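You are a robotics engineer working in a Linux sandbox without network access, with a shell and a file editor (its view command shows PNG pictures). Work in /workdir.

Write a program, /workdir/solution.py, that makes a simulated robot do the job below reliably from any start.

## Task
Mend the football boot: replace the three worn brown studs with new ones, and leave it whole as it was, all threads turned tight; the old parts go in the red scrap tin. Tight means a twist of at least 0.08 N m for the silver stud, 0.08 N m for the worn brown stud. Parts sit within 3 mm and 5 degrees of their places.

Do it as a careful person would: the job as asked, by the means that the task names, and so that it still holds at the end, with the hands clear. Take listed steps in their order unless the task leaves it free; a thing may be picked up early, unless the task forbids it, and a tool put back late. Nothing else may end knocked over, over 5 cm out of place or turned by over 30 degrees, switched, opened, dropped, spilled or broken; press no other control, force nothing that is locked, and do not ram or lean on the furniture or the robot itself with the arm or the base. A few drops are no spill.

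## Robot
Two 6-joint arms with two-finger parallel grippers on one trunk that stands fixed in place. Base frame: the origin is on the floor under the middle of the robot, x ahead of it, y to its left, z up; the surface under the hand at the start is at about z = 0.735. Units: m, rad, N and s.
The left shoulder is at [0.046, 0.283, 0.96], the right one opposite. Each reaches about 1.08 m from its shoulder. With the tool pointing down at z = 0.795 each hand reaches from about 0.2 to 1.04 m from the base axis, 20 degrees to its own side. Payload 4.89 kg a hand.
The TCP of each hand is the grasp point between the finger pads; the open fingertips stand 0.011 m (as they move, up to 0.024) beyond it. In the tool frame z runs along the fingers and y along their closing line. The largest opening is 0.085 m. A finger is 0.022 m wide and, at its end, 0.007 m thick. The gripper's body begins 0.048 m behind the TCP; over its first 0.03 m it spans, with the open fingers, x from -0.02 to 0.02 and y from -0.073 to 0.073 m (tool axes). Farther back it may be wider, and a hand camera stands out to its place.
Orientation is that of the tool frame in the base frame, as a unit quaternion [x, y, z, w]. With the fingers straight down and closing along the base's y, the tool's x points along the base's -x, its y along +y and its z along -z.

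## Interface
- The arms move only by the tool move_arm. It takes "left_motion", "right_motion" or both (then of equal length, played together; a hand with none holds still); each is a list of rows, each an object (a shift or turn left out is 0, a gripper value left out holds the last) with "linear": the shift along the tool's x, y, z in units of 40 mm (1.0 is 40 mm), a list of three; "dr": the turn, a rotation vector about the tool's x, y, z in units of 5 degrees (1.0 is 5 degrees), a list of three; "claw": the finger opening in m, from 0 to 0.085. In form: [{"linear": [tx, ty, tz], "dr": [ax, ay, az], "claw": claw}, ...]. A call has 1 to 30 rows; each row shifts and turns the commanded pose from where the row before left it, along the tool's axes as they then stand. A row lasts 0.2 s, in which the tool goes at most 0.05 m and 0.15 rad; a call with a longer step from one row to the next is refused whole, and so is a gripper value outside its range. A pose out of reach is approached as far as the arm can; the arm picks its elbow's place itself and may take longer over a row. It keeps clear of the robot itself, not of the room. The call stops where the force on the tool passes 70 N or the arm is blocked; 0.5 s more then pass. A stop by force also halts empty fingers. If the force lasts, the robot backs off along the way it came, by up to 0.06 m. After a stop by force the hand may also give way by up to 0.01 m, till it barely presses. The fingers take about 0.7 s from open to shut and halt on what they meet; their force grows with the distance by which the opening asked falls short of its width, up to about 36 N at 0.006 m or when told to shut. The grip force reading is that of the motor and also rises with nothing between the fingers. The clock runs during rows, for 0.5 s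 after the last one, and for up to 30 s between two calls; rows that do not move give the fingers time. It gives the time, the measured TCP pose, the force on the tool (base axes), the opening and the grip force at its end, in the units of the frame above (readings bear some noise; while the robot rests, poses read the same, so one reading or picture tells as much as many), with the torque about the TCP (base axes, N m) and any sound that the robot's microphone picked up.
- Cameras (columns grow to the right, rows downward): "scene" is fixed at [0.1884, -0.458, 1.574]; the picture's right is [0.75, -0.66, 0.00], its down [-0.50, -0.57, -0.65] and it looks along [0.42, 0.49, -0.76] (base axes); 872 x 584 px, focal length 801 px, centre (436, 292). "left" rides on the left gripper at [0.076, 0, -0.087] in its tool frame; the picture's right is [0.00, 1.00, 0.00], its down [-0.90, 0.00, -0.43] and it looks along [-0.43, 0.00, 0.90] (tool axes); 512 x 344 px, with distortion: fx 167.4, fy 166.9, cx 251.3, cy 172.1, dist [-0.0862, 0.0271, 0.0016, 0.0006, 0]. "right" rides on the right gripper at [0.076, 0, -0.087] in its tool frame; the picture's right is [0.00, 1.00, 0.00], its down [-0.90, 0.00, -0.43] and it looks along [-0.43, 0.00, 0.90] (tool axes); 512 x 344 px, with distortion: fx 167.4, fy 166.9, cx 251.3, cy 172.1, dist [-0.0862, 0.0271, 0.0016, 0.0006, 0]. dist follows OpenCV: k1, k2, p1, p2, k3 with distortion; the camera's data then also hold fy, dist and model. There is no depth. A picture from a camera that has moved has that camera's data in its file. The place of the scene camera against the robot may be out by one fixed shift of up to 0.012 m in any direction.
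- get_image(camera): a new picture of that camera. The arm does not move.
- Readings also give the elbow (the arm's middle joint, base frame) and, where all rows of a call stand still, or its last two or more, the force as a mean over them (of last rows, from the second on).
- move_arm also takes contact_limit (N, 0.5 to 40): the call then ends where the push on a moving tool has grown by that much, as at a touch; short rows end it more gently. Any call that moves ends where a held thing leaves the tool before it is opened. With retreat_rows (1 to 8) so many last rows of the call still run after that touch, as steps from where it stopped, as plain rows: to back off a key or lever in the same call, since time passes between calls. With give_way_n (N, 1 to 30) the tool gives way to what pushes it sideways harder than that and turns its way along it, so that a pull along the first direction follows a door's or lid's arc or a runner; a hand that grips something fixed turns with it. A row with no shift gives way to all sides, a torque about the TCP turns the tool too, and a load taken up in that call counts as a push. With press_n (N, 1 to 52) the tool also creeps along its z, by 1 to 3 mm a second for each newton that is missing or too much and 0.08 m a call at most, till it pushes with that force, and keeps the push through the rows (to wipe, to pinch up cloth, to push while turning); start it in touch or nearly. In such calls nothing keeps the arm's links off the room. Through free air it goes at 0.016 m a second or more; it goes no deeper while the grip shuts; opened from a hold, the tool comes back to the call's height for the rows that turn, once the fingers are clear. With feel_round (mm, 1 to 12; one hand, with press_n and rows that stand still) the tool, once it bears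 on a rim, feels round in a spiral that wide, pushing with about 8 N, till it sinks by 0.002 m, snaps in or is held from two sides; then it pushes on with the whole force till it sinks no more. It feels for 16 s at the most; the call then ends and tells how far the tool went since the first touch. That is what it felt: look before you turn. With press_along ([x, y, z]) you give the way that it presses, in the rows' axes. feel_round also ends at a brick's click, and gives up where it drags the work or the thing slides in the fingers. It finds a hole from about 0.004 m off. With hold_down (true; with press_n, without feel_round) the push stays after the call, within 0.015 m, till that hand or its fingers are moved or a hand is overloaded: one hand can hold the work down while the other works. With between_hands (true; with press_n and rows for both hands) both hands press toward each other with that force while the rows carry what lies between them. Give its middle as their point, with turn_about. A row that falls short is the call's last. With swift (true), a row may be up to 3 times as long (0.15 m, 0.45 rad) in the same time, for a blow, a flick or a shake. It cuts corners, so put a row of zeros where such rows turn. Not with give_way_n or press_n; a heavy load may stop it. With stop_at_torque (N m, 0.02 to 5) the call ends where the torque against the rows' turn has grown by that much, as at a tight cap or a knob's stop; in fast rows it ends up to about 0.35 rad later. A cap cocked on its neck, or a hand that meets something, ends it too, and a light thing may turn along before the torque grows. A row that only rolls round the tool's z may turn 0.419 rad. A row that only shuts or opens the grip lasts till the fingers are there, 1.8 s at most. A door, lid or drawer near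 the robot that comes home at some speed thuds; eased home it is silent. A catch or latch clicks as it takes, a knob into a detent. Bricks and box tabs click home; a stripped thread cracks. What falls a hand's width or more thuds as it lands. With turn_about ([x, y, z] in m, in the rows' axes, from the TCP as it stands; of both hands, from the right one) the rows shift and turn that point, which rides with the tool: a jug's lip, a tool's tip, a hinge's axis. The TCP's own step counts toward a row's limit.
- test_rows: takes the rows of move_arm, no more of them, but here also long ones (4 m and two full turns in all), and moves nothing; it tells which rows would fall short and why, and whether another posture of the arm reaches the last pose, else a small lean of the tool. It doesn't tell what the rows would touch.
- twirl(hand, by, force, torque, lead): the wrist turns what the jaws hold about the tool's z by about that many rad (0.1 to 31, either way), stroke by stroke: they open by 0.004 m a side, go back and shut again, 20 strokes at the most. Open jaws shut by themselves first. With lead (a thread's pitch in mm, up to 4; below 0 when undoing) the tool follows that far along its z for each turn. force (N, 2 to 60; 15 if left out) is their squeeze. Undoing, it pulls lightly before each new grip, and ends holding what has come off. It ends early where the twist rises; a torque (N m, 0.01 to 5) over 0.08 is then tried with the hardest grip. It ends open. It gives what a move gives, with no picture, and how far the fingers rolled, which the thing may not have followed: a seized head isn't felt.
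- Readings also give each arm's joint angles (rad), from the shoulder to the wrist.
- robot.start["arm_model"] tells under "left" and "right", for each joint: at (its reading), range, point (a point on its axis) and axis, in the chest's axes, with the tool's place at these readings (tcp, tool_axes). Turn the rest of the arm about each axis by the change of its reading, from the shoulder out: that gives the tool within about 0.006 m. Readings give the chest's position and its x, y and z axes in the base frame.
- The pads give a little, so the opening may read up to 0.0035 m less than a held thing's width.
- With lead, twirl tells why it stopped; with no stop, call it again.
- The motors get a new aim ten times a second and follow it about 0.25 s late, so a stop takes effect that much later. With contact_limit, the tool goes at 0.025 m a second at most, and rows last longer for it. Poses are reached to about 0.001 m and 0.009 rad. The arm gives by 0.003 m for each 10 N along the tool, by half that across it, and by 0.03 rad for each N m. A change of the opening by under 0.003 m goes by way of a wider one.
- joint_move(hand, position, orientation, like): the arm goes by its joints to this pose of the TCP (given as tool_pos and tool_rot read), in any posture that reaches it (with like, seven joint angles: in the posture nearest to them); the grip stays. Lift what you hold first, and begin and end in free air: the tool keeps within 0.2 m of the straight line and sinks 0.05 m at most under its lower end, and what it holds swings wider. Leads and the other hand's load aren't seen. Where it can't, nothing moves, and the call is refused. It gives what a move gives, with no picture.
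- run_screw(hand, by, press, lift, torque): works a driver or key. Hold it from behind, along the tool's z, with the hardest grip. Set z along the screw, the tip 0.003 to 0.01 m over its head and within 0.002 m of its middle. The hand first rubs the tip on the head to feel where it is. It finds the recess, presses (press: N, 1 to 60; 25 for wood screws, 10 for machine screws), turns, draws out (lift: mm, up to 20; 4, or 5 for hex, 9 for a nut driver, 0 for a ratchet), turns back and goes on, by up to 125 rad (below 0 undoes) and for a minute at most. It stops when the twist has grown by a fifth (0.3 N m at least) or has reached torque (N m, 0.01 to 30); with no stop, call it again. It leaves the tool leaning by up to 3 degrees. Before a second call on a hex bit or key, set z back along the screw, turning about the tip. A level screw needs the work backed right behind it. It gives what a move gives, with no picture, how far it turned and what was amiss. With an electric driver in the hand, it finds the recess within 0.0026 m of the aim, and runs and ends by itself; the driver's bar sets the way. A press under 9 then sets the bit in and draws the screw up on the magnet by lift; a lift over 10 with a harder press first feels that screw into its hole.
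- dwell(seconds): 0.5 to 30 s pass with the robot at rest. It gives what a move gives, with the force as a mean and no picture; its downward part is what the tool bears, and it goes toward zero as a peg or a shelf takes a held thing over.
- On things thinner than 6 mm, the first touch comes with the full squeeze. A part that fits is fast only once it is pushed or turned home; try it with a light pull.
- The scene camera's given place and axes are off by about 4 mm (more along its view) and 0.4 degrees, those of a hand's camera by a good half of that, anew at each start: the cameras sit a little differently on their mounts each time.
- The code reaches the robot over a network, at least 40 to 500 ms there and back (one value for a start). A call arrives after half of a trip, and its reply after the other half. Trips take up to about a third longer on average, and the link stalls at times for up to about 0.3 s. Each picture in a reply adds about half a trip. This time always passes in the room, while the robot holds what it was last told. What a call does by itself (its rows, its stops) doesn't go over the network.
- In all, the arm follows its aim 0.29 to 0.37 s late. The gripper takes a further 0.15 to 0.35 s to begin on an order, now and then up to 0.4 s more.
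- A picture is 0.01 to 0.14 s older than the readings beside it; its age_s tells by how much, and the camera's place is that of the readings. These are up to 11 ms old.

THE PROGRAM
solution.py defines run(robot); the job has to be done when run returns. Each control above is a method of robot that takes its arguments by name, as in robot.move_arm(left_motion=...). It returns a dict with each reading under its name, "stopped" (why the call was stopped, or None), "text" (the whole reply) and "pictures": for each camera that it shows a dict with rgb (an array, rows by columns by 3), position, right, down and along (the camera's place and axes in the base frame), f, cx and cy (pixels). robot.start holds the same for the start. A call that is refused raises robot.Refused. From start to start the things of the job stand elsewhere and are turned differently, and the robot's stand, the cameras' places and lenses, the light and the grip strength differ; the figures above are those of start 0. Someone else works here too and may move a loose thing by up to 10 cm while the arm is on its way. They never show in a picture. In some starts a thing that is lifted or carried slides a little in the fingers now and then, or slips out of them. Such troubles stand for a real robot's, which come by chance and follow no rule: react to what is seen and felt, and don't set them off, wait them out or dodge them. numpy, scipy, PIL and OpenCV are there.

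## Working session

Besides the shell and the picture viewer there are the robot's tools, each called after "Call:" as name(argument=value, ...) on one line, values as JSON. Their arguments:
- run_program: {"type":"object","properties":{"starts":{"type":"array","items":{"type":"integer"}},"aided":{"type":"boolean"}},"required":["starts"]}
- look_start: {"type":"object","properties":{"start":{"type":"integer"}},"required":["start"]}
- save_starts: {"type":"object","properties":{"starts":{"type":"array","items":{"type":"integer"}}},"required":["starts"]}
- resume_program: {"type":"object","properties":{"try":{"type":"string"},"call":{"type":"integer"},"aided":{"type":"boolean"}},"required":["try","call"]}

Start 0 reads:
time: 0.0
left_tool_pos: [0.6401, 0.2256, 1.0438]
left_tool_rot: [0.0, 1.0, 0.0, 0.0]
left_wrist_force: [-0.4, 0.8, -0.4]
left_moment: [0.02, 0.02, 0.02]
left_finger_gap: 0.0851
left_grip_force: 0.0
left_joint angles: [0.103, 0.272, 0.0, 1.515, 1.785, 1.571, 0.103]
left_elbow: [0.1757, 0.4017, 1.3709]
right_tool_pos: [0.6214, -0.4224, 1.0516]
right_tool_rot: [0.0, 1.0, 0.0, 0.0]
right_wrist_force: [-0.4, -0.8, 0.5]
right_moment: [0.05, -0.01, 0.01]
right_finger_gap: 0.0852
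right_grip_force: 0.1
right_joint angles: [-0.246, 0.148, 0.0, 1.646, 1.794, 1.571, -0.246]
right_elbow: [0.1229, -0.4272, 1.3811]
chest position: [0.0001, 0.0001, 0.9601]
chest axes: [[1.0, 0.0, 0.0], [0.0, 1.0, 0.0], [0.0, 0.0, 1.0]]
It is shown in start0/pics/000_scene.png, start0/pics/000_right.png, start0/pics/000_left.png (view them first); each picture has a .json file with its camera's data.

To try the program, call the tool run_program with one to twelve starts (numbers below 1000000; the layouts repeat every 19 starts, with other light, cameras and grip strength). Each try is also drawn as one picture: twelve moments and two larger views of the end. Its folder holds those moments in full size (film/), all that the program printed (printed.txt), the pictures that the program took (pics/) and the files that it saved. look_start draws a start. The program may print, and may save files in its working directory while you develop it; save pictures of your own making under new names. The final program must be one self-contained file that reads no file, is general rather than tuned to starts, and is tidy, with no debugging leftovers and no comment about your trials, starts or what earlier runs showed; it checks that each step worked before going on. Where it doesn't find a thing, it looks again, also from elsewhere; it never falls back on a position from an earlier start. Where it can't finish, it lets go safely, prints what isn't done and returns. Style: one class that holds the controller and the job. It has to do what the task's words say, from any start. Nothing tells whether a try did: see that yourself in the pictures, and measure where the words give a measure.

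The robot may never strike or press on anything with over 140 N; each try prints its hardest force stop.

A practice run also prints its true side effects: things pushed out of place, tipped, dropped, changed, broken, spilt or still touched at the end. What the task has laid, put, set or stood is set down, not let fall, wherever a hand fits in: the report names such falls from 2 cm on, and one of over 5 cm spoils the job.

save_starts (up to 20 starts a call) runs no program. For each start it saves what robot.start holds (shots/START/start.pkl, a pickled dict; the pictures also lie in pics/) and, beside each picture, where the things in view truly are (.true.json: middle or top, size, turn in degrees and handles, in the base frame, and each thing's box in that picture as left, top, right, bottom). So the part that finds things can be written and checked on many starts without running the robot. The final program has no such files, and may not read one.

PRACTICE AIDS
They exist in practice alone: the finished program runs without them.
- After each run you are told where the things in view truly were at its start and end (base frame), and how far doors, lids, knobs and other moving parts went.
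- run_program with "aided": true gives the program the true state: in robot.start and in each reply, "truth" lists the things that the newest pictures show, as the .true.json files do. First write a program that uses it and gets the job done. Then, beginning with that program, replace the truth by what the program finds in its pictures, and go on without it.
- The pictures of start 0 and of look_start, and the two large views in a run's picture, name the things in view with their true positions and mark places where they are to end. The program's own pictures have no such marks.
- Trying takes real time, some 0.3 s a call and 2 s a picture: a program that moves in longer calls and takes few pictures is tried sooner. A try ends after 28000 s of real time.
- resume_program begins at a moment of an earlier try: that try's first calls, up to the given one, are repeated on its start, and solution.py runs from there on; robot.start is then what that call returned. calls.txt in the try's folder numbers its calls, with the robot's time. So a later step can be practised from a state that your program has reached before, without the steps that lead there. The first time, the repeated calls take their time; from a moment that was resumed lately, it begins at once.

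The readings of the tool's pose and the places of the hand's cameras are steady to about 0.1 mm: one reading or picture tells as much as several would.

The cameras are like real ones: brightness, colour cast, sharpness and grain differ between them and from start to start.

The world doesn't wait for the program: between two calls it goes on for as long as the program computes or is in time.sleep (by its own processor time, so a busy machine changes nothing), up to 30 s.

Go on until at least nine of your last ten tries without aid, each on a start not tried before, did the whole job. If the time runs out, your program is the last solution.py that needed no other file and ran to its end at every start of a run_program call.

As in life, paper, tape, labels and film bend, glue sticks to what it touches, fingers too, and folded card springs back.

```bash
cd /workdir && ls -laR . | head -50 && cat start0/pics/*.json; nproc; free -g; python3 -V; pip list 2>/dev/null
```

```text
.:
total 16
drwxr-xr-x  4 agent agent 4096 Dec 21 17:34 .
drwxr-xr-x 22 root  root  4096 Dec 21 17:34 ..
drwxr-xr-x  2 agent agent 4096 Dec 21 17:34 pics
drwxr-xr-x  3 agent agent 4096 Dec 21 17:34 start0

./pics:
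total 8
drwxr-xr-x 2 agent agent 4096 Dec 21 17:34 .
drwxr-xr-x 4 agent agent 4096 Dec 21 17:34 ..

./start0:
total 12
drwxr-xr-x 3 agent agent 4096 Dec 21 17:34 .
drwxr-xr-x 4 agent agent 4096 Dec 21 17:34 ..
drwxr-xr-x 2 agent agent 4096 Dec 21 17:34 pics

./start0/pics:
total 1220
drwxr-xr-x 2 agent agent   4096 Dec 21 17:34 .
drwxr-xr-x 3 agent agent   4096 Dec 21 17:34 ..
-rw-r--r-- 1 agent agent    274 Jan  1  1970 000_left.json
-rw-r--r-- 1 agent agent 252203 Jan  1  1970 000_left.png
-rw-r--r-- 1 agent agent    276 Jan  1  1970 000_right.json
-rw-r--r-- 1 agent agent 245904 Jan  1  1970 000_right.png
-rw-r--r-- 1 agent agent    196 Jan  1  1970 000_scene.json
-rw-r--r-- 1 agent agent 723508 Jan  1  1970 000_scene.png
{"position": [0.5651, 0.2265, 1.1311], "right": [-0.0004, 1.0, -0.002], "down": [0.9031, 0.0012, 0.4294], "along": [0.4294, -0.0017, -0.9031], "f": 167.4, "cx": 251.3, "cy": 172.1, "fy": 166.9, "dist": [-0.0862, 0.0271, 0.0016, 0.0006, 0], "model": "radial", "age_s": 0.095}{"position": [0.5451, -0.4233, 1.1383], "right": [-0.0003, 1.0, -0.0019], "down": [0.9032, 0.0011, 0.4293], "along": [0.4293, -0.0016, -0.9032], "f": 167.4, "cx": 251.3, "cy": 172.1, "fy": 166.9, "dist": [-0.0862, 0.0271, 0.0016, 0.0006, 0], "model": "radial", "age_s": 0.078}{"position": [0.1884, -0.458, 1.574], "right": [0.7549, -0.6558, 0.0], "down": [-0.4994, -0.5749, -0.6481], "along": [0.425, 0.4893, -0.7616], "f": 801.2, "cx": 436.0, "cy": 292.0, "age_s": 0.082}2
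               total        used        free      shared  buff/cache   available
Mem:               3           0           3           0           0           3
Swap:              0           0           0
Python 3.13.15
```

View /workdir/start0/pics/000_scene.png

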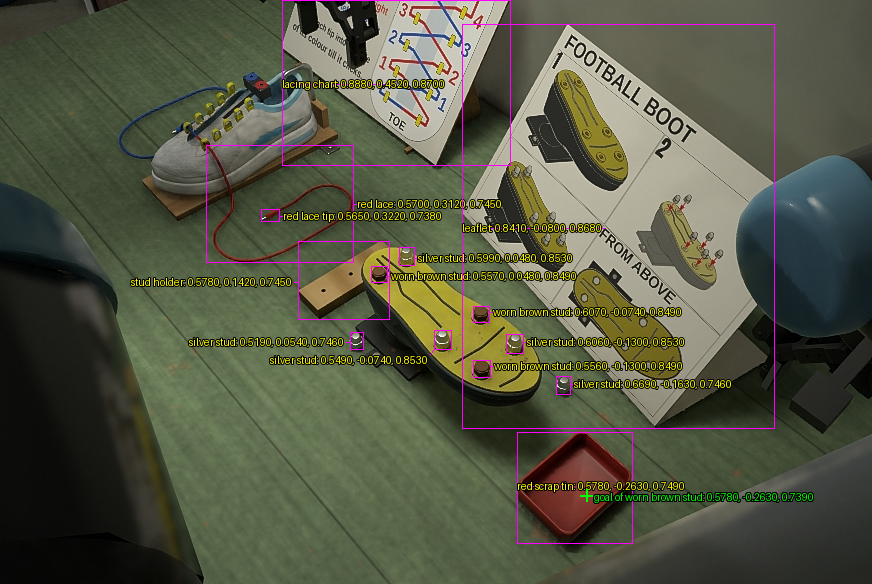

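View /workdir/start0/pics/000_right.png

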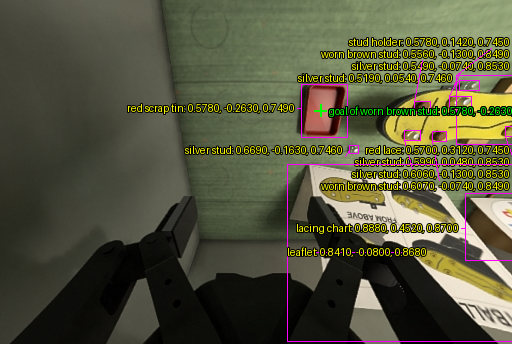

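View /workdir/start0/pics/000_left.png

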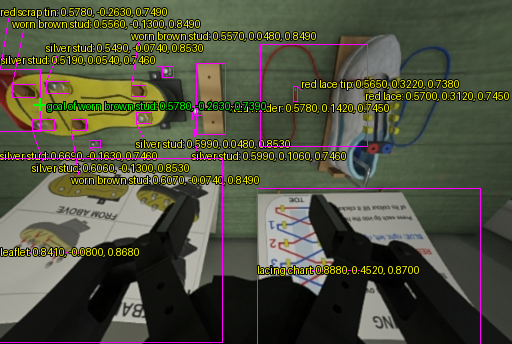

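Call:
save_starts(starts=[0,1,2,3,4,5,6,7,8,9,10,11,12,13,14,15,16,17,18])

```text
shots/0: start.pkl, pics/000_scene.true.json, pics/000_right.true.json, pics/000_left.true.json
shots/1: start.pkl, pics/000_scene.true.json, pics/000_right.true.json, pics/000_left.true.json
shots/2: start.pkl, pics/000_scene.true.json, pics/000_right.true.json, pics/000_left.true.json
shots/3: start.pkl, pics/000_scene.true.json, pics/000_right.true.json, pics/000_left.true.json
shots/4: start.pkl, pics/000_scene.true.json, pics/000_right.true.json, pics/000_left.true.json
shots/5: start.pkl, pics/000_scene.true.json, pics/000_right.true.json, pics/000_left.true.json
shots/6: start.pkl, pics/000_scene.true.json, pics/000_right.true.json, pics/000_left.true.json
shots/7: start.pkl, pics/000_scene.true.json, pics/000_right.true.json, pics/000_left.true.json
shots/8: start.pkl, pics/000_scene.true.json, pics/000_right.true.json, pics/000_left.true.json
shots/9: start.pkl, pics/000_scene.true.json, pics/000_right.true.json, pics/000_left.true.json
shots/10: start.pkl, pics/000_scene.true.json, pics/000_right.true.json, pics/000_left.true.json
shots/11: start.pkl, pics/000_scene.true.json, pics/000_right.true.json, pics/000_left.true.json
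shots/12: start.pkl, pics/000_scene.true.json, pics/000_right.true.json, pics/000_left.true.json
shots/13: start.pkl, pics/000_scene.true.json, pics/000_right.true.json, pics/000_left.true.json
shots/14: start.pkl, pics/000_scene.true.json, pics/000_right.true.json, pics/000_left.true.json
shots/15: start.pkl, pics/000_scene.true.json, pics/000_right.true.json, pics/000_left.true.json
shots/16: start.pkl, pics/000_scene.true.json, pics/000_right.true.json, pics/000_left.true.json
shots/17: start.pkl, pics/000_scene.true.json, pics/000_right.true.json, pics/000_left.true.json
shots/18: start.pkl, pics/000_scene.true.json, pics/000_right.true.json, pics/000_left.true.json
```

Call:
look_start(start=1)

```text
time: 0.0
left_tool_pos: [0.5549, 0.2201, 1.0615]
left_tool_rot: [-0.001, 1.0, 0.0, 0.0]
left_wrist_force: [0.1, 0.3, 0.4]
left_moment: [-0.01, -0.01, -0.03]
left_finger_gap: 0.0854
left_grip_force: 0.0
left_joint angles: [0.131, 0.079, 0.0, 1.698, 1.777, 1.571, 0.131]
left_elbow: [0.0929, 0.41, 1.3797]
right_tool_pos: [0.684, -0.3325, 1.0764]
right_tool_rot: [0.0, 1.0, 0.0, 0.0]
right_wrist_force: [-0.1, 0.4, 0.2]
right_moment: [0.01, -0.03, 0.0]
right_finger_gap: 0.0852
right_grip_force: 0.0
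right_joint angles: [-0.075, 0.302, 0.0, 1.389, 1.691, 1.571, -0.075]
right_elbow: [0.1873, -0.4233, 1.3672]
chest position: [0.0001, -0.0, 0.96]
chest axes: [[1.0, 0.0004, 0.0], [-0.0004, 1.0, 0.0], [0.0, 0.0, 1.0]]
pictures: runs/002_start1/pics/000_scene.png, runs/002_start1/pics/000_right.png, runs/002_start1/pics/000_left.png
```

```bash
cd /workdir && ls shots/0 shots/0/pics && cat shots/0/pics/000_scene.true.json && python3 -c "
import pickle
d=pickle.load(open('shots/0/start.pkl','rb'))
for k,v in d.items():
    if k=='pictures':
        for c,p in v.items(): print(c,{a:(b.shape if a=='rgb' else b) for a,b in p.items()})
    else: print(k,repr(v))
"
```

```text
shots/0:
pics
start.pkl

shots/0/pics:
000_left.json
000_left.png
000_left.true.json
000_right.json
000_right.png
000_right.true.json
000_scene.json
000_scene.png
000_scene.true.json
{"time_s": 0.0, "things": [{"name": "silver stud", "centre": [0.519, 0.054, 0.746], "size": [0.018, 0.016, 0.022], "yaw": -129.0, "tilt": 0, "foot_top_z": [0.735, 0.757], "box": [350, 332, 363, 349]}, {"name": "silver stud", "centre": [0.599, 0.048, 0.853], "size": [0.018, 0.016, 0.022], "yaw": -90.0, "tilt": 0, "foot_top_z": [0.842, 0.864], "box": [399, 247, 414, 265]}, {"name": "silver stud", "centre": [0.549, -0.074, 0.853], "size": [0.018, 0.016, 0.022], "yaw": -90.0, "tilt": 0, "foot_top_z": [0.842, 0.864], "box": [434, 330, 451, 349]}, {"name": "silver stud", "centre": [0.599, 0.106, 0.746], "size": [0.018, 0.016, 0.022], "yaw": -164.0, "tilt": 0, "foot_top_z": [0.735, 0.757]}, {"name": "silver stud", "centre": [0.669, -0.163, 0.746], "size": [0.018, 0.016, 0.022], "yaw": -68.0, "tilt": 0, "foot_top_z": [0.735, 0.757], "box": [556, 376, 570, 394]}, {"name": "silver stud", "centre": [0.606, -0.13, 0.853], "size": [0.018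, 0.016, 0.022], "yaw": -90.0, "tilt": 0, "foot_top_z": [0.842, 0.864], "box": [506, 334, 523, 353]}, {"name": "worn brown stud", "centre": [0.557, 0.048, 0.849], "size": [0.018, 0.016, 0.016], "yaw": -90.0, "tilt": 0, "foot_top_z": [0.842, 0.857], "box": [371, 266, 387, 282]}, {"name": "worn brown stud", "centre": [0.607, -0.074, 0.849], "size": [0.018, 0.016, 0.016], "yaw": -90.0, "tilt": 0, "foot_top_z": [0.842, 0.857], "box": [473, 306, 489, 322]}, {"name": "worn brown stud", "centre": [0.556, -0.13, 0.849], "size": [0.018, 0.016, 0.016], "yaw": -90.0, "tilt": 0, "foot_top_z": [0.842, 0.857], "box": [473, 360, 490, 377]}, {"name": "scrap tin", "top": [0.578, -0.263, 0.739], "size": [0.074, 0.104], "yaw": -90.0}, {"name": "stud holder", "centre": [0.578, 0.142, 0.745], "size": [0.044, 0.14, 0.02], "yaw": -90.0, "tilt": 0, "foot_top_z": [0.735, 0.755], "box": [298, 241, 389, 319]}, {"name": "red lace", "centre": [0.57, 0.312, 0.745], "corners": [[0.474, 0.299, 0.737], [0.645, 0.251, 0.737], [0.681, 0.299, 0.737], [0.54, 0.423, 0.817]], "top_z": 0.818, "box": [206, 145, 353, 262]}, {"name": "red lace tip", "centre": [0.565, 0.322, 0.738], "size": [0.006, 0.007, 0.03], "yaw": -91.0, "tilt": 90, "foot_top_z": [0.735, 0.741], "box": [261, 209, 279, 221]}, {"name": "red scrap tin", "centre": [0.578, -0.263, 0.749], "size": [0.08, 0.11, 0.028], "yaw": -90.0, "tilt": 0, "foot_top_z": [0.735, 0.763], "box": [517, 432, 632, 543]}, {"name": "lacing chart", "centre": [0.888, 0.452, 0.87], "size": [0.42, 0.164, 0.27], "yaw": -90.0, "tilt": 0, "foot_top_z": [0.735, 1.005], "box": [282, 0, 510, 165]}, {"name": "leaflet", "centre": [0.841, -0.08, 0.868], "size": [0.42, 0.193, 0.265], "yaw": -100.0, "tilt": 0, "foot_top_z": [0.735, 1.0], "box": [462, 24, 774, 428]}]}stopped None
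text 'time: 0.0\nleft_tool_pos: [0.6401, 0.2256, 1.0438]\nleft_tool_rot: [0.0, 1.0, 0.0, 0.0]\nleft_wrist_force: [-0.4, 0.8, -0.4]\nleft_moment: [0.02, 0.02, 0.02]\nleft_finger_gap: 0.0851\nleft_grip_force: 0.0\nleft_joint angles: [0.103, 0.272, 0.0, 1.515, 1.785, 1.571, 0.103]\nleft_elbow: [0.1757, 0.4017, 1.3709]\nright_tool_pos: [0.6214, -0.4224, 1.0516]\nright_tool_rot: [0.0, 1.0, 0.0, 0.0]\nright_wrist_force: [-0.4, -0.8, 0.5]\nright_moment: [0.05, -0.01, 0.01]\nright_finger_gap: 0.0852\nright_grip_force: 0.1\nright_joint angles: [-0.246, 0.148, 0.0, 1.646, 1.794, 1.571, -0.246]\nright_elbow: [0.1229, -0.4272, 1.3811]\nchest position: [0.0001, 0.0001, 0.9601]\nchest axes: [[1.0, 0.0, 0.0], [0.0, 1.0, 0.0], [0.0, 0.0, 1.0]]'
time 0.0
left_tool_pos [0.6401, 0.2256, 1.0438]
left_tool_rot [0.0, 1.0, 0.0, 0.0]
left_wrist_force [-0.4, 0.8, -0.4]
left_moment [0.02, 0.02, 0.02]
left_finger_gap 0.0851
left_grip_force 0.0
left_joint angles [0.103, 0.272, 0.0, 1.515, 1.785, 1.571, 0.103]
left_elbow [0.1757, 0.4017, 1.3709]
right_tool_pos [0.6214, -0.4224, 1.0516]
right_tool_rot [0.0, 1.0, 0.0, 0.0]
right_wrist_force [-0.4, -0.8, 0.5]
right_moment [0.05, -0.01, 0.01]
right_finger_gap 0.0852
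right_grip_force 0.1
right_joint angles [-0.246, 0.148, 0.0, 1.646, 1.794, 1.571, -0.246]
right_elbow [0.1229, -0.4272, 1.3811]
chest position [0.0001, 0.0001, 0.9601]
chest axes [[1.0, 0.0, 0.0], [0.0, 1.0, 0.0], [0.0, 0.0, 1.0]]
scene {'position': array([ 0.1884, -0.458 ,  1.574 ]), 'right': array([ 0.7549, -0.6558,  0.    ]), 'down': array([-0.4994, -0.5749, -0.6481]), 'along': array([ 0.425 ,  0.4893, -0.7616]), 'f': 801.2, 'cx': 436.0, 'cy': 292.0, 'age_s': 0.082, 'rgb': (584, 872, 3)}
right {'position': array([ 0.5451, -0.4233,  1.1383]), 'right': array([-3.0e-04,  1.0e+00, -1.9e-03]), 'down': array([0.9032, 0.0011, 0.4293]), 'along': array([ 0.4293, -0.0016, -0.9032]), 'f': 167.4, 'cx': 251.3, 'cy': 172.1, 'fy': 166.9, 'dist': array([-0.0862,  0.0271,  0.0016,  0.0006,  0.    ]), 'model': 'radial', 'age_s': 0.078, 'rgb': (344, 512, 3)}
left {'position': array([0.5651, 0.2265, 1.1311]), 'right': array([-4.e-04,  1.e+00, -2.e-03]), 'down': array([0.9031, 0.0012, 0.4294]), 'along': array([ 0.4294, -0.0017, -0.9031]), 'f': 167.4, 'cx': 251.3, 'cy': 172.1, 'fy': 166.9, 'dist': array([-0.0862,  0.0271,  0.0016,  0.0006,  0.    ]), 'model': 'radial', 'age_s': 0.095, 'rgb': (344, 512, 3)}
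arm_model {'left': {'at': [0.10245, 0.27157, 0.0, 1.51407, 1.78582, 1.5708, 0.10245], 'range': [[-2.96706, 2.96706], [-1.65806, 1.95477], [0.0, 0.0], [0.03491, 2.86234], [-1.15192, 4.76475], [-2.96706, 2.96706], [-3.05433, 3.05433]], 'point': [[0.06, 0.42, 0.0], [0.0459, 0.2827, 0.0], [0.0459, 0.2827, 0.0], [0.1727, 0.4014, 0.4094], [0.5537, 0.3622, 0.3258], [0.5407, 0.2358, 0.3258], [0.6402, 0.2256, 0.2258]], 'axis': [[0.0, 0.0, -1.0], [0.1024, 0.9947, 0.0], [0.0, 0.0, 0.0], [0.1024, 0.9947, 0.0], [-0.1024, -0.9947, 0.0], [0.9947, -0.1024, 0.0001], [-0.0001, 0.0001, 1.0]], 'slides': [False, False, False, False, False, False, False], 'tcp': [0.6402, 0.2256, 0.0838], 'tool_axes': [[-1.0, 0.0, -0.0001], [0.0, 1.0, -0.0001], [0.0001, -0.0001, -1.0]]}, 'right': {'at': [-0.24539, 0.14818, 0.0, 1.64619, 1.79437, 1.5708, -0.24539], 'range': [[-2.96706, 2.96706], [-1.65806, 1.95477], [0.0, 0.0], [0.03491, 2.86234], [-1.15192, 4.76475], [-2.96706, 2.96706], [-3.05433, 3.05433]], 'point': [[0.06, -0.42, 0.0], [0.0935, -0.2861, 0.0], [0.0935, -0.2861, 0.0], [0.1226, -0.4285, 0.4203], [0.4934, -0.5213, 0.3334], [0.5242, -0.3982, 0.3334], [0.6212, -0.4225, 0.2334]], 'axis': [[0.0, 0.0, 1.0], [0.243, 0.97, 0.0], [0.0, 0.0, 0.0], [0.243, 0.97, 0.0], [-0.243, -0.97, 0.0], [-0.97, 0.243, 0.0], [0.0, 0.0, -1.0]], 'slides': [False, False, False, False, False, False, False], 'tcp': [0.6212, -0.4225, 0.0913], 'tool_axes': [[-1.0, 0.0, 0.0], [0.0, 1.0, 0.0], [0.0, 0.0, -1.0]]}}
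```

View /workdir/runs/002_start1/pics/000_scene.png

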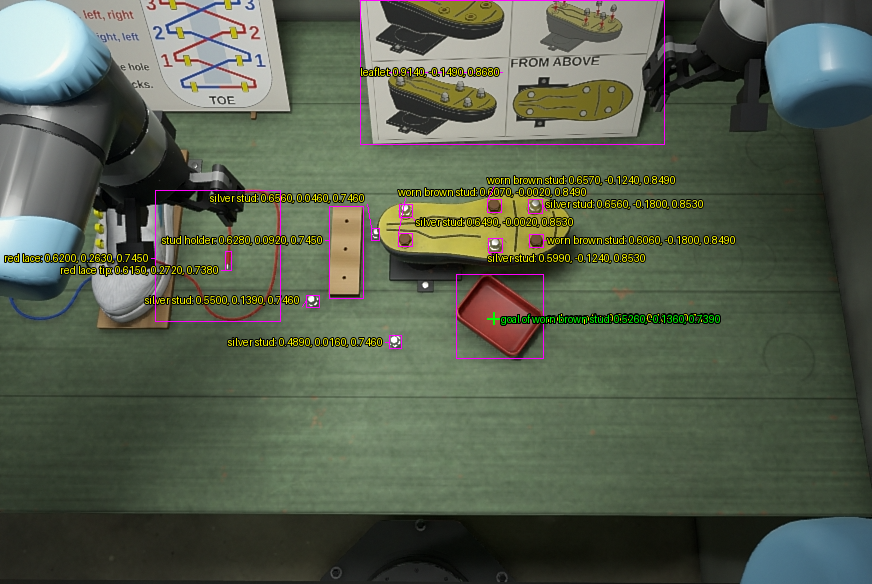

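View /workdir/shots/0/pics/000_scene.png

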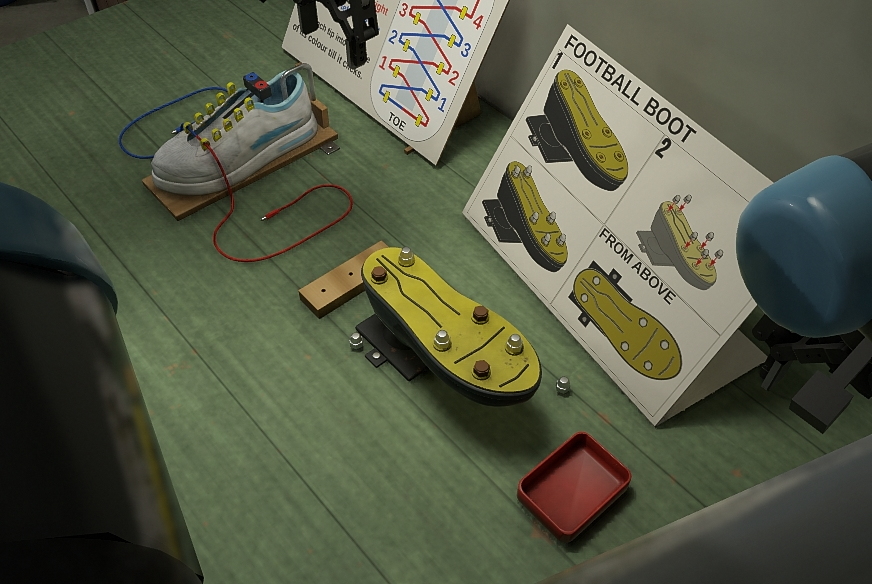

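```bash
cd /workdir && mkdir -p dev && cat > dev/sheet.py <<'E'
import cv2, numpy as np, json, pickle
for g in range(0,19,4):
    ims=[]
    for s in range(g,g+4):
        if s<19:
            im=cv2.imread(f'shots/{s}/pics/000_scene.png'); cv2.putText(im,str(s),(10,30),0,1,(255,255,255),2)
            print(s,im.shape)
            im=cv2.resize(im,(872,584))
        else: im=np.zeros((584,872,3),np.uint8)
        ims.append(im)
    cv2.imwrite(f'dev/sheet{g//4}.png',np.vstack([np.hstack(ims[:2]),np.hstack(ims[2:])]))
for s in range(19):
    d=pickle.load(open(f'shots/{s}/start.pkl','rb'))
    T={}
    for c in ['scene','left','right']:
        for t in json.load(open(f'shots/{s}/pics/000_{c}.true.json'))['things']:
            T[(t['name'],tuple(t.get('centre',t.get('top'))))]=t
    print('==',s,d['left_tool_pos'],d['right_tool_pos'],d['pictures']['scene']['position'], d['pictures']['left']['f'], d['pictures']['left']['rgb'].shape)
    for k in sorted(T):
        t=T[k]
        if 'lac' in k[0] or k[0]=='scrap tin': continue
        print('  ',k[0],k[1],t.get('size'),t.get('yaw'),t.get('tilt'))
E
python3 dev/sheet.py
```

```text
0 (584, 872, 3)
1 (584, 872, 3)
2 (584, 872, 3)
3 (584, 872, 3)
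4 (584, 872, 3)
5 (584, 872, 3)
6 (584, 872, 3)
7 (584, 872, 3)
8 (584, 872, 3)
9 (584, 872, 3)
10 (584, 872, 3)
11 (584, 872, 3)
12 (584, 872, 3)
13 (584, 872, 3)
14 (584, 872, 3)
15 (584, 872, 3)
16 (584, 872, 3)
17 (584, 872, 3)
18 (584, 872, 3)
== 0 [0.6401, 0.2256, 1.0438] [0.6214, -0.4224, 1.0516] [ 0.1884 -0.458   1.574 ] 167.4 (344, 512, 3)
   leaflet (0.841, -0.08, 0.868) [0.42, 0.193, 0.265] -100.0 0
   red scrap tin (0.578, -0.263, 0.749) [0.08, 0.11, 0.028] -90.0 0
   silver stud (0.519, 0.054, 0.746) [0.018, 0.016, 0.022] -129.0 0
   silver stud (0.549, -0.074, 0.853) [0.018, 0.016, 0.022] -90.0 0
   silver stud (0.599, 0.048, 0.853) [0.018, 0.016, 0.022] -90.0 0
   silver stud (0.599, 0.106, 0.746) [0.018, 0.016, 0.022] -164.0 0
   silver stud (0.606, -0.13, 0.853) [0.018, 0.016, 0.022] -90.0 0
   silver stud (0.669, -0.163, 0.746) [0.018, 0.016, 0.022] -68.0 0
   stud holder (0.578, 0.142, 0.745) [0.044, 0.14, 0.02] -90.0 0
   worn brown stud (0.556, -0.13, 0.849) [0.018, 0.016, 0.016] -90.0 0
   worn brown stud (0.557, 0.048, 0.849) [0.018, 0.016, 0.016] -90.0 0
   worn brown stud (0.607, -0.074, 0.849) [0.018, 0.016, 0.016] -90.0 0
== 1 [0.5549, 0.2201, 1.0615] [0.684, -0.3325, 1.0764] [ 0.2651 -0.0483  1.7554] 167.4 (344, 512, 3)
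   leaflet (0.914, -0.149, 0.868) [0.42, 0.193, 0.265] -88.0 0
   red scrap tin (0.526, -0.136, 0.749) [0.08, 0.11, 0.028] -37.0 0
   silver stud (0.489, 0.016, 0.746) [0.018, 0.016, 0.022] -49.0 0
   silver stud (0.55, 0.139, 0.746) [0.018, 0.016, 0.022] -13.0 0
   silver stud (0.599, -0.124, 0.853) [0.018, 0.016, 0.022] -90.0 0
   silver stud (0.649, -0.002, 0.853) [0.018, 0.016, 0.022] -90.0 0
   silver stud (0.656, -0.18, 0.853) [0.018, 0.016, 0.022] -90.0 0
   silver stud (0.656, 0.046, 0.746) [0.018, 0.016, 0.022] -144.0 0
   stud holder (0.628, 0.092, 0.745) [0.044, 0.14, 0.02] -90.0 0
   worn brown stud (0.606, -0.18, 0.849) [0.018, 0.016, 0.016] -90.0 0
   worn brown stud (0.607, -0.002, 0.849) [0.018, 0.016, 0.016] -90.0 0
   worn brown stud (0.657, -0.124, 0.849) [0.018, 0.016, 0.016] -90.0 0
== 2 [0.636, 0.1224, 1.0467] [0.5766, -0.2755, 1.1395] [ 0.2079 -0.0684  1.6823] 167.4 (344, 512, 3)
   leaflet (0.856, -0.099, 0.868) [0.42, 0.193, 0.265] -88.0 0
   red scrap tin (0.568, -0.22, 0.749) [0.08, 0.11, 0.028] -14.0 0
   silver stud (0.488, 0.035, 0.746) [0.018, 0.016, 0.022] -146.0 0
   silver stud (0.549, -0.074, 0.853) [0.018, 0.016, 0.022] -90.0 0
   silver stud (0.599, 0.048, 0.853) [0.018, 0.016, 0.022] -90.0 0
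   silver stud (0.606, -0.13, 0.853) [0.018, 0.016, 0.022] -90.0 0
   silver stud (0.688, -0.02, 0.746) [0.018, 0.016, 0.022] 45.0 0
   silver stud (0.692, -0.091, 0.746) [0.018, 0.016, 0.022] -19.0 0
   stud holder (0.578, 0.142, 0.745) [0.044, 0.14, 0.02] -90.0 0
   worn brown stud (0.556, -0.13, 0.849) [0.018, 0.016, 0.016] -90.0 0
   worn brown stud (0.557, 0.048, 0.849) [0.018, 0.016, 0.016] -90.0 0
   worn brown stud (0.607, -0.074, 0.849) [0.018, 0.016, 0.016] -90.0 0
== 3 [0.5524, 0.0946, 1.0594] [0.6526, -0.4372, 1.0944] [ 0.3619 -0.3298  1.6741] 167.4 (344, 512, 3)
   red scrap tin (0.778, -0.363, 0.749) [0.08, 0.11, 0.028] -90.0 0
   silver stud (0.644, -0.136, 0.746) [0.018, 0.016, 0.022] 113.0 0
   silver stud (0.665, -0.062, 0.746) [0.018, 0.016, 0.022] -145.0 0
   silver stud (0.678, -0.214, 0.746) [0.018, 0.016, 0.022] -137.0 0
   silver stud (0.749, -0.174, 0.853) [0.018, 0.016, 0.022] -90.0 0
   silver stud (0.799, -0.052, 0.853) [0.018, 0.016, 0.022] -90.0 0
   silver stud (0.806, -0.23, 0.853) [0.018, 0.016, 0.022] -90.0 0
   stud holder (0.778, 0.042, 0.745) [0.044, 0.14, 0.02] -90.0 0
   worn brown stud (0.756, -0.23, 0.849) [0.018, 0.016, 0.016] -90.0 0
   worn brown stud (0.757, -0.052, 0.849) [0.018, 0.016, 0.016] -90.0 0
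   worn brown stud (0.807, -0.174, 0.849) [0.018, 0.016, 0.016] -90.0 0
== 4 [0.6274, 0.2562, 1.0375] [0.6212, -0.3301, 1.1226] [ 0.4397 -0.0341  1.7096] 167.4 (344, 512, 3)
   red scrap tin (0.685, -0.207, 0.749) [0.08, 0.11, 0.028] 111.0 0
   silver stud (0.594, 0.161, 0.746) [0.018, 0.016, 0.022] -80.0 0
   silver stud (0.649, -0.074, 0.853) [0.018, 0.016, 0.022] -90.0 0
   silver stud (0.699, 0.048, 0.853) [0.018, 0.016, 0.022] -90.0 0
   silver stud (0.706, -0.13, 0.853) [0.018, 0.016, 0.022] -90.0 0
   silver stud (0.772, 0.13, 0.746) [0.018, 0.016, 0.022] 45.0 0
   silver stud (0.789, -0.117, 0.746) [0.018, 0.016, 0.022] -143.0 0
   stud holder (0.678, 0.142, 0.745) [0.044, 0.14, 0.02] -90.0 0
   worn brown stud (0.656, -0.13, 0.849) [0.018, 0.016, 0.016] -90.0 0
   worn brown stud (0.657, 0.048, 0.849) [0.018, 0.016, 0.016] -90.0 0
   worn brown stud (0.707, -0.074, 0.849) [0.018, 0.016, 0.016] -90.0 0
== 5 [0.5444, 0.1337, 1.0387] [0.5916, -0.3542, 1.1305] [ 0.3136 -0.1383  1.7233] 167.4 (344, 512, 3)
   red scrap tin (0.59, -0.252, 0.749) [0.08, 0.11, 0.028] -106.0 0
   silver stud (0.49, 0.085, 0.743) [0.018, 0.016, 0.022] -115.0 108
   silver stud (0.649, -0.124, 0.853) [0.018, 0.016, 0.022] -90.0 0
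   silver stud (0.699, -0.002, 0.853) [0.018, 0.016, 0.022] -90.0 0
   silver stud (0.699, 0.15, 0.743) [0.018, 0.016, 0.022] -164.0 90
   silver stud (0.706, -0.18, 0.853) [0.018, 0.016, 0.022] -90.0 0
   silver stud (0.778, -0.074, 0.746) [0.018, 0.016, 0.022] 32.0 0
   stud holder (0.611, 0.117, 0.745) [0.044, 0.14, 0.02] -98.0 0
   worn brown stud (0.656, -0.18, 0.849) [0.018, 0.016, 0.016] -90.0 0
   worn brown stud (0.657, -0.002, 0.849) [0.018, 0.016, 0.016] -90.0 0
   worn brown stud (0.707, -0.124, 0.849) [0.018, 0.016, 0.016] -90.0 0
== 6 [0.5476, 0.121, 1.1289] [0.5253, -0.3594, 1.0597] [ 0.2442 -0.066   1.7034] 167.4 (344, 512, 3)
   red scrap tin (0.706, -0.266, 0.749) [0.08, 0.11, 0.028] 122.0 0
   silver stud (0.535, -0.047, 0.746) [0.018, 0.016, 0.022] 156.0 0
   silver stud (0.601, -0.057, 0.746) [0.018, 0.016, 0.022] 144.0 0
   silver stud (0.63, 0.134, 0.746) [0.018, 0.016, 0.022] 45.0 0
   silver stud (0.649, -0.124, 0.853) [0.018, 0.016, 0.022] -90.0 0
   silver stud (0.699, -0.002, 0.853) [0.018, 0.016, 0.022] -90.0 0
   silver stud (0.706, -0.18, 0.853) [0.018, 0.016, 0.022] -90.0 0
   stud holder (0.678, 0.092, 0.745) [0.044, 0.14, 0.02] -90.0 0
   worn brown stud (0.656, -0.18, 0.849) [0.018, 0.016, 0.016] -90.0 0
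   worn brown stud (0.657, -0.002, 0.849) [0.018, 0.016, 0.016] -90.0 0
   worn brown stud (0.707, -0.124, 0.849) [0.018, 0.016, 0.016] -90.0 0
== 7 [0.5325, 0.1749, 1.0856] [0.5879, -0.2669, 1.106] [ 0.3454 -0.135   1.7332] 167.4 (344, 512, 3)
   leaflet (0.845, -0.119, 0.868) [0.42, 0.193, 0.265] -87.0 0
   red scrap tin (0.514, -0.159, 0.749) [0.08, 0.11, 0.028] -146.0 0
   silver stud (0.496, -0.055, 0.746) [0.018, 0.016, 0.022] 55.0 0
   silver stud (0.537, -0.037, 0.746) [0.018, 0.016, 0.022] 54.0 0
   silver stud (0.599, -0.124, 0.853) [0.018, 0.016, 0.022] -90.0 0
   silver stud (0.607, 0.151, 0.746) [0.018, 0.016, 0.022] 126.0 0
   silver stud (0.649, -0.002, 0.853) [0.018, 0.016, 0.022] -90.0 0
   silver stud (0.656, -0.18, 0.853) [0.018, 0.016, 0.022] -90.0 0
   stud holder (0.628, 0.092, 0.745) [0.044, 0.14, 0.02] -90.0 0
   worn brown stud (0.606, -0.18, 0.849) [0.018, 0.016, 0.016] -90.0 0
   worn brown stud (0.607, -0.002, 0.849) [0.018, 0.016, 0.016] -90.0 0
   worn brown stud (0.657, -0.124, 0.849) [0.018, 0.016, 0.016] -90.0 0
== 8 [0.5448, 0.1324, 1.0923] [0.5371, -0.3472, 1.09] [0.2921 0.0056 1.7326] 167.4 (344, 512, 3)
   leaflet (0.861, -0.205, 0.868) [0.42, 0.193, 0.265] -96.0 0
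   red scrap tin (0.578, -0.263, 0.749) [0.08, 0.11, 0.028] -90.0 0
   silver stud (0.499, -0.035, 0.746) [0.018, 0.016, 0.022] 162.0 0
   silver stud (0.549, -0.074, 0.853) [0.018, 0.016, 0.022] -90.0 0
   silver stud (0.557, 0.214, 0.746) [0.018, 0.016, 0.022] -126.0 0
   silver stud (0.599, 0.048, 0.853) [0.018, 0.016, 0.022] -90.0 0
   silver stud (0.606, -0.13, 0.853) [0.018, 0.016, 0.022] -90.0 0
   silver stud (0.664, 0.017, 0.746) [0.018, 0.016, 0.022] 36.0 0
   stud holder (0.578, 0.142, 0.745) [0.044, 0.14, 0.02] -90.0 0
   worn brown stud (0.556, -0.13, 0.849) [0.018, 0.016, 0.016] -90.0 0
   worn brown stud (0.557, 0.048, 0.849) [0.018, 0.016, 0.016] -90.0 0
   worn brown stud (0.607, -0.074, 0.849) [0.018, 0.016, 0.016] -90.0 0
== 9 [0.5918, 0.1347, 1.0643] [0.5897, -0.3436, 1.0592] [0.3238 0.1265 1.6837] 167.4 (344, 512, 3)
   leaflet (0.834, -0.099, 0.868) [0.42, 0.193, 0.265] -104.0 0
   red scrap tin (0.578, -0.263, 0.749) [0.08, 0.11, 0.028] -90.0 0
   silver stud (0.478, -0.085, 0.746) [0.018, 0.016, 0.022] -36.0 0
   silver stud (0.503, 0.178, 0.746) [0.018, 0.016, 0.022] -162.0 0
   silver stud (0.549, -0.074, 0.853) [0.018, 0.016, 0.022] -90.0 0
   silver stud (0.599, 0.048, 0.853) [0.018, 0.016, 0.022] -90.0 0
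   silver stud (0.606, -0.13, 0.853) [0.018, 0.016, 0.022] -90.0 0
   silver stud (0.66, 0.041, 0.746) [0.018, 0.016, 0.022] -53.0 0
   stud holder (0.578, 0.142, 0.745) [0.044, 0.14, 0.02] -90.0 0
   worn brown stud (0.556, -0.13, 0.849) [0.018, 0.016, 0.016] -90.0 0
   worn brown stud (0.557, 0.048, 0.849) [0.018, 0.016, 0.016] -90.0 0
   worn brown stud (0.607, -0.074, 0.849) [0.018, 0.016, 0.016] -90.0 0
== 10 [0.5811, 0.2042, 1.1176] [0.5292, -0.3159, 1.1147] [ 0.313  -0.0957  1.6812] 167.4 (344, 512, 3)
   red scrap tin (0.578, -0.263, 0.749) [0.08, 0.11, 0.028] -90.0 0
   silver stud (0.516, 0.098, 0.746) [0.018, 0.016, 0.022] -79.0 0
   silver stud (0.549, -0.074, 0.853) [0.018, 0.016, 0.022] -90.0 0
   silver stud (0.599, 0.048, 0.853) [0.018, 0.016, 0.022] -90.0 0
   silver stud (0.606, -0.13, 0.853) [0.018, 0.016, 0.022] -90.0 0
   silver stud (0.67, 0.109, 0.746) [0.018, 0.016, 0.022] -147.0 0
   silver stud (0.69, 0.159, 0.746) [0.018, 0.016, 0.022] 13.0 0
   stud holder (0.578, 0.142, 0.745) [0.044, 0.14, 0.02] -90.0 0
   worn brown stud (0.556, -0.13, 0.849) [0.018, 0.016, 0.016] -90.0 0
   worn brown stud (0.557, 0.048, 0.849) [0.018, 0.016, 0.016] -90.0 0
   worn brown stud (0.607, -0.074, 0.849) [0.018, 0.016, 0.016] -90.0 0
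== 11 [0.6581, 0.2439, 1.0759] [0.5977, -0.4196, 1.0961] [0.3506 0.5945 1.351 ] 167.4 (344, 512, 3)
   red scrap tin (0.578, -0.263, 0.749) [0.08, 0.11, 0.028] -90.0 0
   silver stud (0.458, -0.053, 0.746) [0.018, 0.016, 0.022] -85.0 0
   silver stud (0.484, 0.126, 0.746) [0.018, 0.016, 0.022] 23.0 0
   silver stud (0.549, -0.074, 0.853) [0.018, 0.016, 0.022] -90.0 0
   silver stud (0.599, 0.048, 0.853) [0.018, 0.016, 0.022] -90.0 0
   silver stud (0.606, -0.13, 0.853) [0.018, 0.016, 0.022] -90.0 0
   silver stud (0.686, -0.05, 0.746) [0.018, 0.016, 0.022] 17.0 0
   stud holder (0.578, 0.142, 0.745) [0.044, 0.14, 0.02] -90.0 0
   worn brown stud (0.556, -0.13, 0.849) [0.018, 0.016, 0.016] -90.0 0
   worn brown stud (0.557, 0.048, 0.849) [0.018, 0.016, 0.016] -90.0 0
   worn brown stud (0.607, -0.074, 0.849) [0.018, 0.016, 0.016] -90.0 0
== 12 [0.6628, 0.2103, 1.0513] [0.5132, -0.2254, 1.1321] [0.5687 0.1028 1.7337] 167.4 (344, 512, 3)
   silver stud (0.721, -0.085, 0.746) [0.018, 0.016, 0.022] 131.0 0
   silver stud (0.758, 0.164, 0.746) [0.018, 0.016, 0.022] 85.0 0
   silver stud (0.799, -0.074, 0.853) [0.018, 0.016, 0.022] -90.0 0
   silver stud (0.849, 0.048, 0.853) [0.018, 0.016, 0.022] -90.0 0
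   silver stud (0.856, -0.13, 0.853) [0.018, 0.016, 0.022] -90.0 0
   silver stud (0.908, -0.066, 0.746) [0.018, 0.016, 0.022] 132.0 0
   stud holder (0.758, 0.124, 0.745) [0.044, 0.14, 0.02] -53.0 0
   worn brown stud (0.806, -0.13, 0.849) [0.018, 0.016, 0.016] -90.0 0
   worn brown stud (0.807, 0.048, 0.849) [0.018, 0.016, 0.016] -90.0 0
   worn brown stud (0.857, -0.074, 0.849) [0.018, 0.016, 0.016] -90.0 0
== 13 [0.5385, 0.155, 1.062] [0.5174, -0.2158, 1.1363] [ 0.4765 -0.1183  1.7746] 167.4 (344, 512, 3)
   red scrap tin (0.619, -0.124, 0.749) [0.08, 0.11, 0.028] 134.0 0
   silver stud (0.64, 0.219, 0.746) [0.018, 0.016, 0.022] -112.0 0
   silver stud (0.67, 0.094, 0.743) [0.018, 0.016, 0.022] 156.0 90
   silver stud (0.699, -0.074, 0.853) [0.018, 0.016, 0.022] -90.0 0
   silver stud (0.749, 0.048, 0.853) [0.018, 0.016, 0.022] -90.0 0
   silver stud (0.756, -0.13, 0.853) [0.018, 0.016, 0.022] -90.0 0
   silver stud (0.839, -0.14, 0.746) [0.018, 0.016, 0.022] -7.0 0
   stud holder (0.728, 0.142, 0.745) [0.044, 0.14, 0.02] -90.0 0
   worn brown stud (0.706, -0.13, 0.849) [0.018, 0.016, 0.016] -90.0 0
   worn brown stud (0.707, 0.048, 0.849) [0.018, 0.016, 0.016] -90.0 0
   worn brown stud (0.757, -0.074, 0.849) [0.018, 0.016, 0.016] -90.0 0
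== 14 [0.659, 0.1948, 1.0523] [0.6115, -0.3569, 1.1399] [ 0.4848 -0.1871  1.6987] 167.4 (344, 512, 3)
   red scrap tin (0.726, -0.216, 0.749) [0.08, 0.11, 0.028] 52.0 0
   silver stud (0.611, -0.062, 0.746) [0.018, 0.016, 0.022] 31.0 0
   silver stud (0.642, -0.117, 0.746) [0.018, 0.016, 0.022] 126.0 0
   silver stud (0.699, -0.074, 0.853) [0.018, 0.016, 0.022] -90.0 0
   silver stud (0.749, 0.048, 0.853) [0.018, 0.016, 0.022] -90.0 0
   silver stud (0.756, -0.13, 0.853) [0.018, 0.016, 0.022] -90.0 0
   silver stud (0.794, 0.095, 0.746) [0.018, 0.016, 0.022] 28.0 0
   stud holder (0.728, 0.142, 0.745) [0.044, 0.14, 0.02] -90.0 0
   worn brown stud (0.706, -0.13, 0.849) [0.018, 0.016, 0.016] -90.0 0
   worn brown stud (0.707, 0.048, 0.849) [0.018, 0.016, 0.016] -90.0 0
   worn brown stud (0.757, -0.074, 0.849) [0.018, 0.016, 0.016] -90.0 0
== 15 [0.5584, 0.0485, 1.0563] [0.663, -0.4263, 1.0911] [ 0.4169 -0.3258  1.7266] 167.4 (344, 512, 3)
   red scrap tin (0.68, -0.291, 0.749) [0.08, 0.11, 0.028] -142.0 0
   silver stud (0.585, -0.181, 0.746) [0.018, 0.016, 0.022] 123.0 0
   silver stud (0.649, -0.174, 0.853) [0.018, 0.016, 0.022] -90.0 0
   silver stud (0.699, -0.052, 0.853) [0.018, 0.016, 0.022] -90.0 0
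   silver stud (0.706, -0.23, 0.853) [0.018, 0.016, 0.022] -90.0 0
   silver stud (0.757, -0.016, 0.746) [0.018, 0.016, 0.022] -94.0 0
   silver stud (0.775, 0.123, 0.746) [0.018, 0.016, 0.022] 158.0 0
   stud holder (0.678, 0.042, 0.745) [0.044, 0.14, 0.02] -90.0 0
   worn brown stud (0.656, -0.23, 0.849) [0.018, 0.016, 0.016] -90.0 0
   worn brown stud (0.657, -0.052, 0.849) [0.018, 0.016, 0.016] -90.0 0
   worn brown stud (0.707, -0.174, 0.849) [0.018, 0.016, 0.016] -90.0 0
== 16 [0.5575, 0.0561, 1.0745] [0.5227, -0.5265, 1.036] [ 0.2592 -0.1644  1.7121] 167.4 (344, 512, 3)
   leaflet (0.823, -0.268, 0.868) [0.42, 0.193, 0.265] -77.0 0
   red scrap tin (0.482, -0.322, 0.749) [0.08, 0.11, 0.028] -156.0 0
   silver stud (0.549, -0.274, 0.853) [0.018, 0.016, 0.022] -90.0 0
   silver stud (0.597, -0.097, 0.746) [0.018, 0.016, 0.022] -4.0 0
   silver stud (0.599, -0.152, 0.853) [0.018, 0.016, 0.022] -90.0 0
   silver stud (0.606, -0.33, 0.853) [0.018, 0.016, 0.022] -90.0 0
   silver stud (0.614, -0.003, 0.746) [0.018, 0.016, 0.022] -155.0 0
   silver stud (0.673, -0.005, 0.746) [0.018, 0.016, 0.022] 129.0 0
   stud holder (0.578, -0.058, 0.745) [0.044, 0.14, 0.02] -90.0 0
   worn brown stud (0.556, -0.33, 0.849) [0.018, 0.016, 0.016] -90.0 0
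   worn brown stud (0.557, -0.152, 0.849) [0.018, 0.016, 0.016] -90.0 0
   worn brown stud (0.607, -0.274, 0.849) [0.018, 0.016, 0.016] -90.0 0
== 17 [0.5381, 0.1571, 1.0431] [0.5239, -0.1986, 1.1172] [ 0.4308 -0.0427  1.6684] 167.4 (344, 512, 3)
   silver stud (0.654, 0.035, 0.746) [0.018, 0.016, 0.022] -47.0 0
   silver stud (0.742, 0.099, 0.746) [0.018, 0.016, 0.022] -134.0 0
   silver stud (0.749, -0.074, 0.853) [0.018, 0.016, 0.022] -90.0 0
   silver stud (0.799, 0.048, 0.853) [0.018, 0.016, 0.022] -90.0 0
   silver stud (0.806, -0.13, 0.853) [0.018, 0.016, 0.022] -90.0 0
   silver stud (0.883, -0.028, 0.746) [0.018, 0.016, 0.022] -107.0 0
   stud holder (0.778, 0.142, 0.745) [0.044, 0.14, 0.02] -90.0 0
   worn brown stud (0.756, -0.13, 0.849) [0.018, 0.016, 0.016] -90.0 0
   worn brown stud (0.757, 0.048, 0.849) [0.018, 0.016, 0.016] -90.0 0
   worn brown stud (0.807, -0.074, 0.849) [0.018, 0.016, 0.016] -90.0 0
== 18 [0.526, 0.1938, 1.1049] [0.504, -0.2456, 1.0933] [ 0.351  -0.0975  1.7716] 167.4 (344, 512, 3)
   red scrap tin (0.651, -0.254, 0.749) [0.08, 0.11, 0.028] 95.0 0
   silver stud (0.599, -0.124, 0.853) [0.018, 0.016, 0.022] -90.0 0
   silver stud (0.618, 0.146, 0.746) [0.018, 0.016, 0.022] -131.0 0
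   silver stud (0.649, -0.002, 0.853) [0.018, 0.016, 0.022] -90.0 0
   silver stud (0.656, -0.18, 0.853) [0.018, 0.016, 0.022] -90.0 0
   silver stud (0.73, -0.044, 0.746) [0.018, 0.016, 0.022] -44.0 0
   silver stud (0.749, -0.132, 0.746) [0.018, 0.016, 0.022] -89.0 0
   stud holder (0.628, 0.092, 0.745) [0.044, 0.14, 0.02] -90.0 0
   worn brown stud (0.606, -0.18, 0.849) [0.018, 0.016, 0.016] -90.0 0
   worn brown stud (0.607, -0.002, 0.849) [0.018, 0.016, 0.016] -90.0 0
   worn brown stud (0.657, -0.124, 0.849) [0.018, 0.016, 0.016] -90.0 0
```

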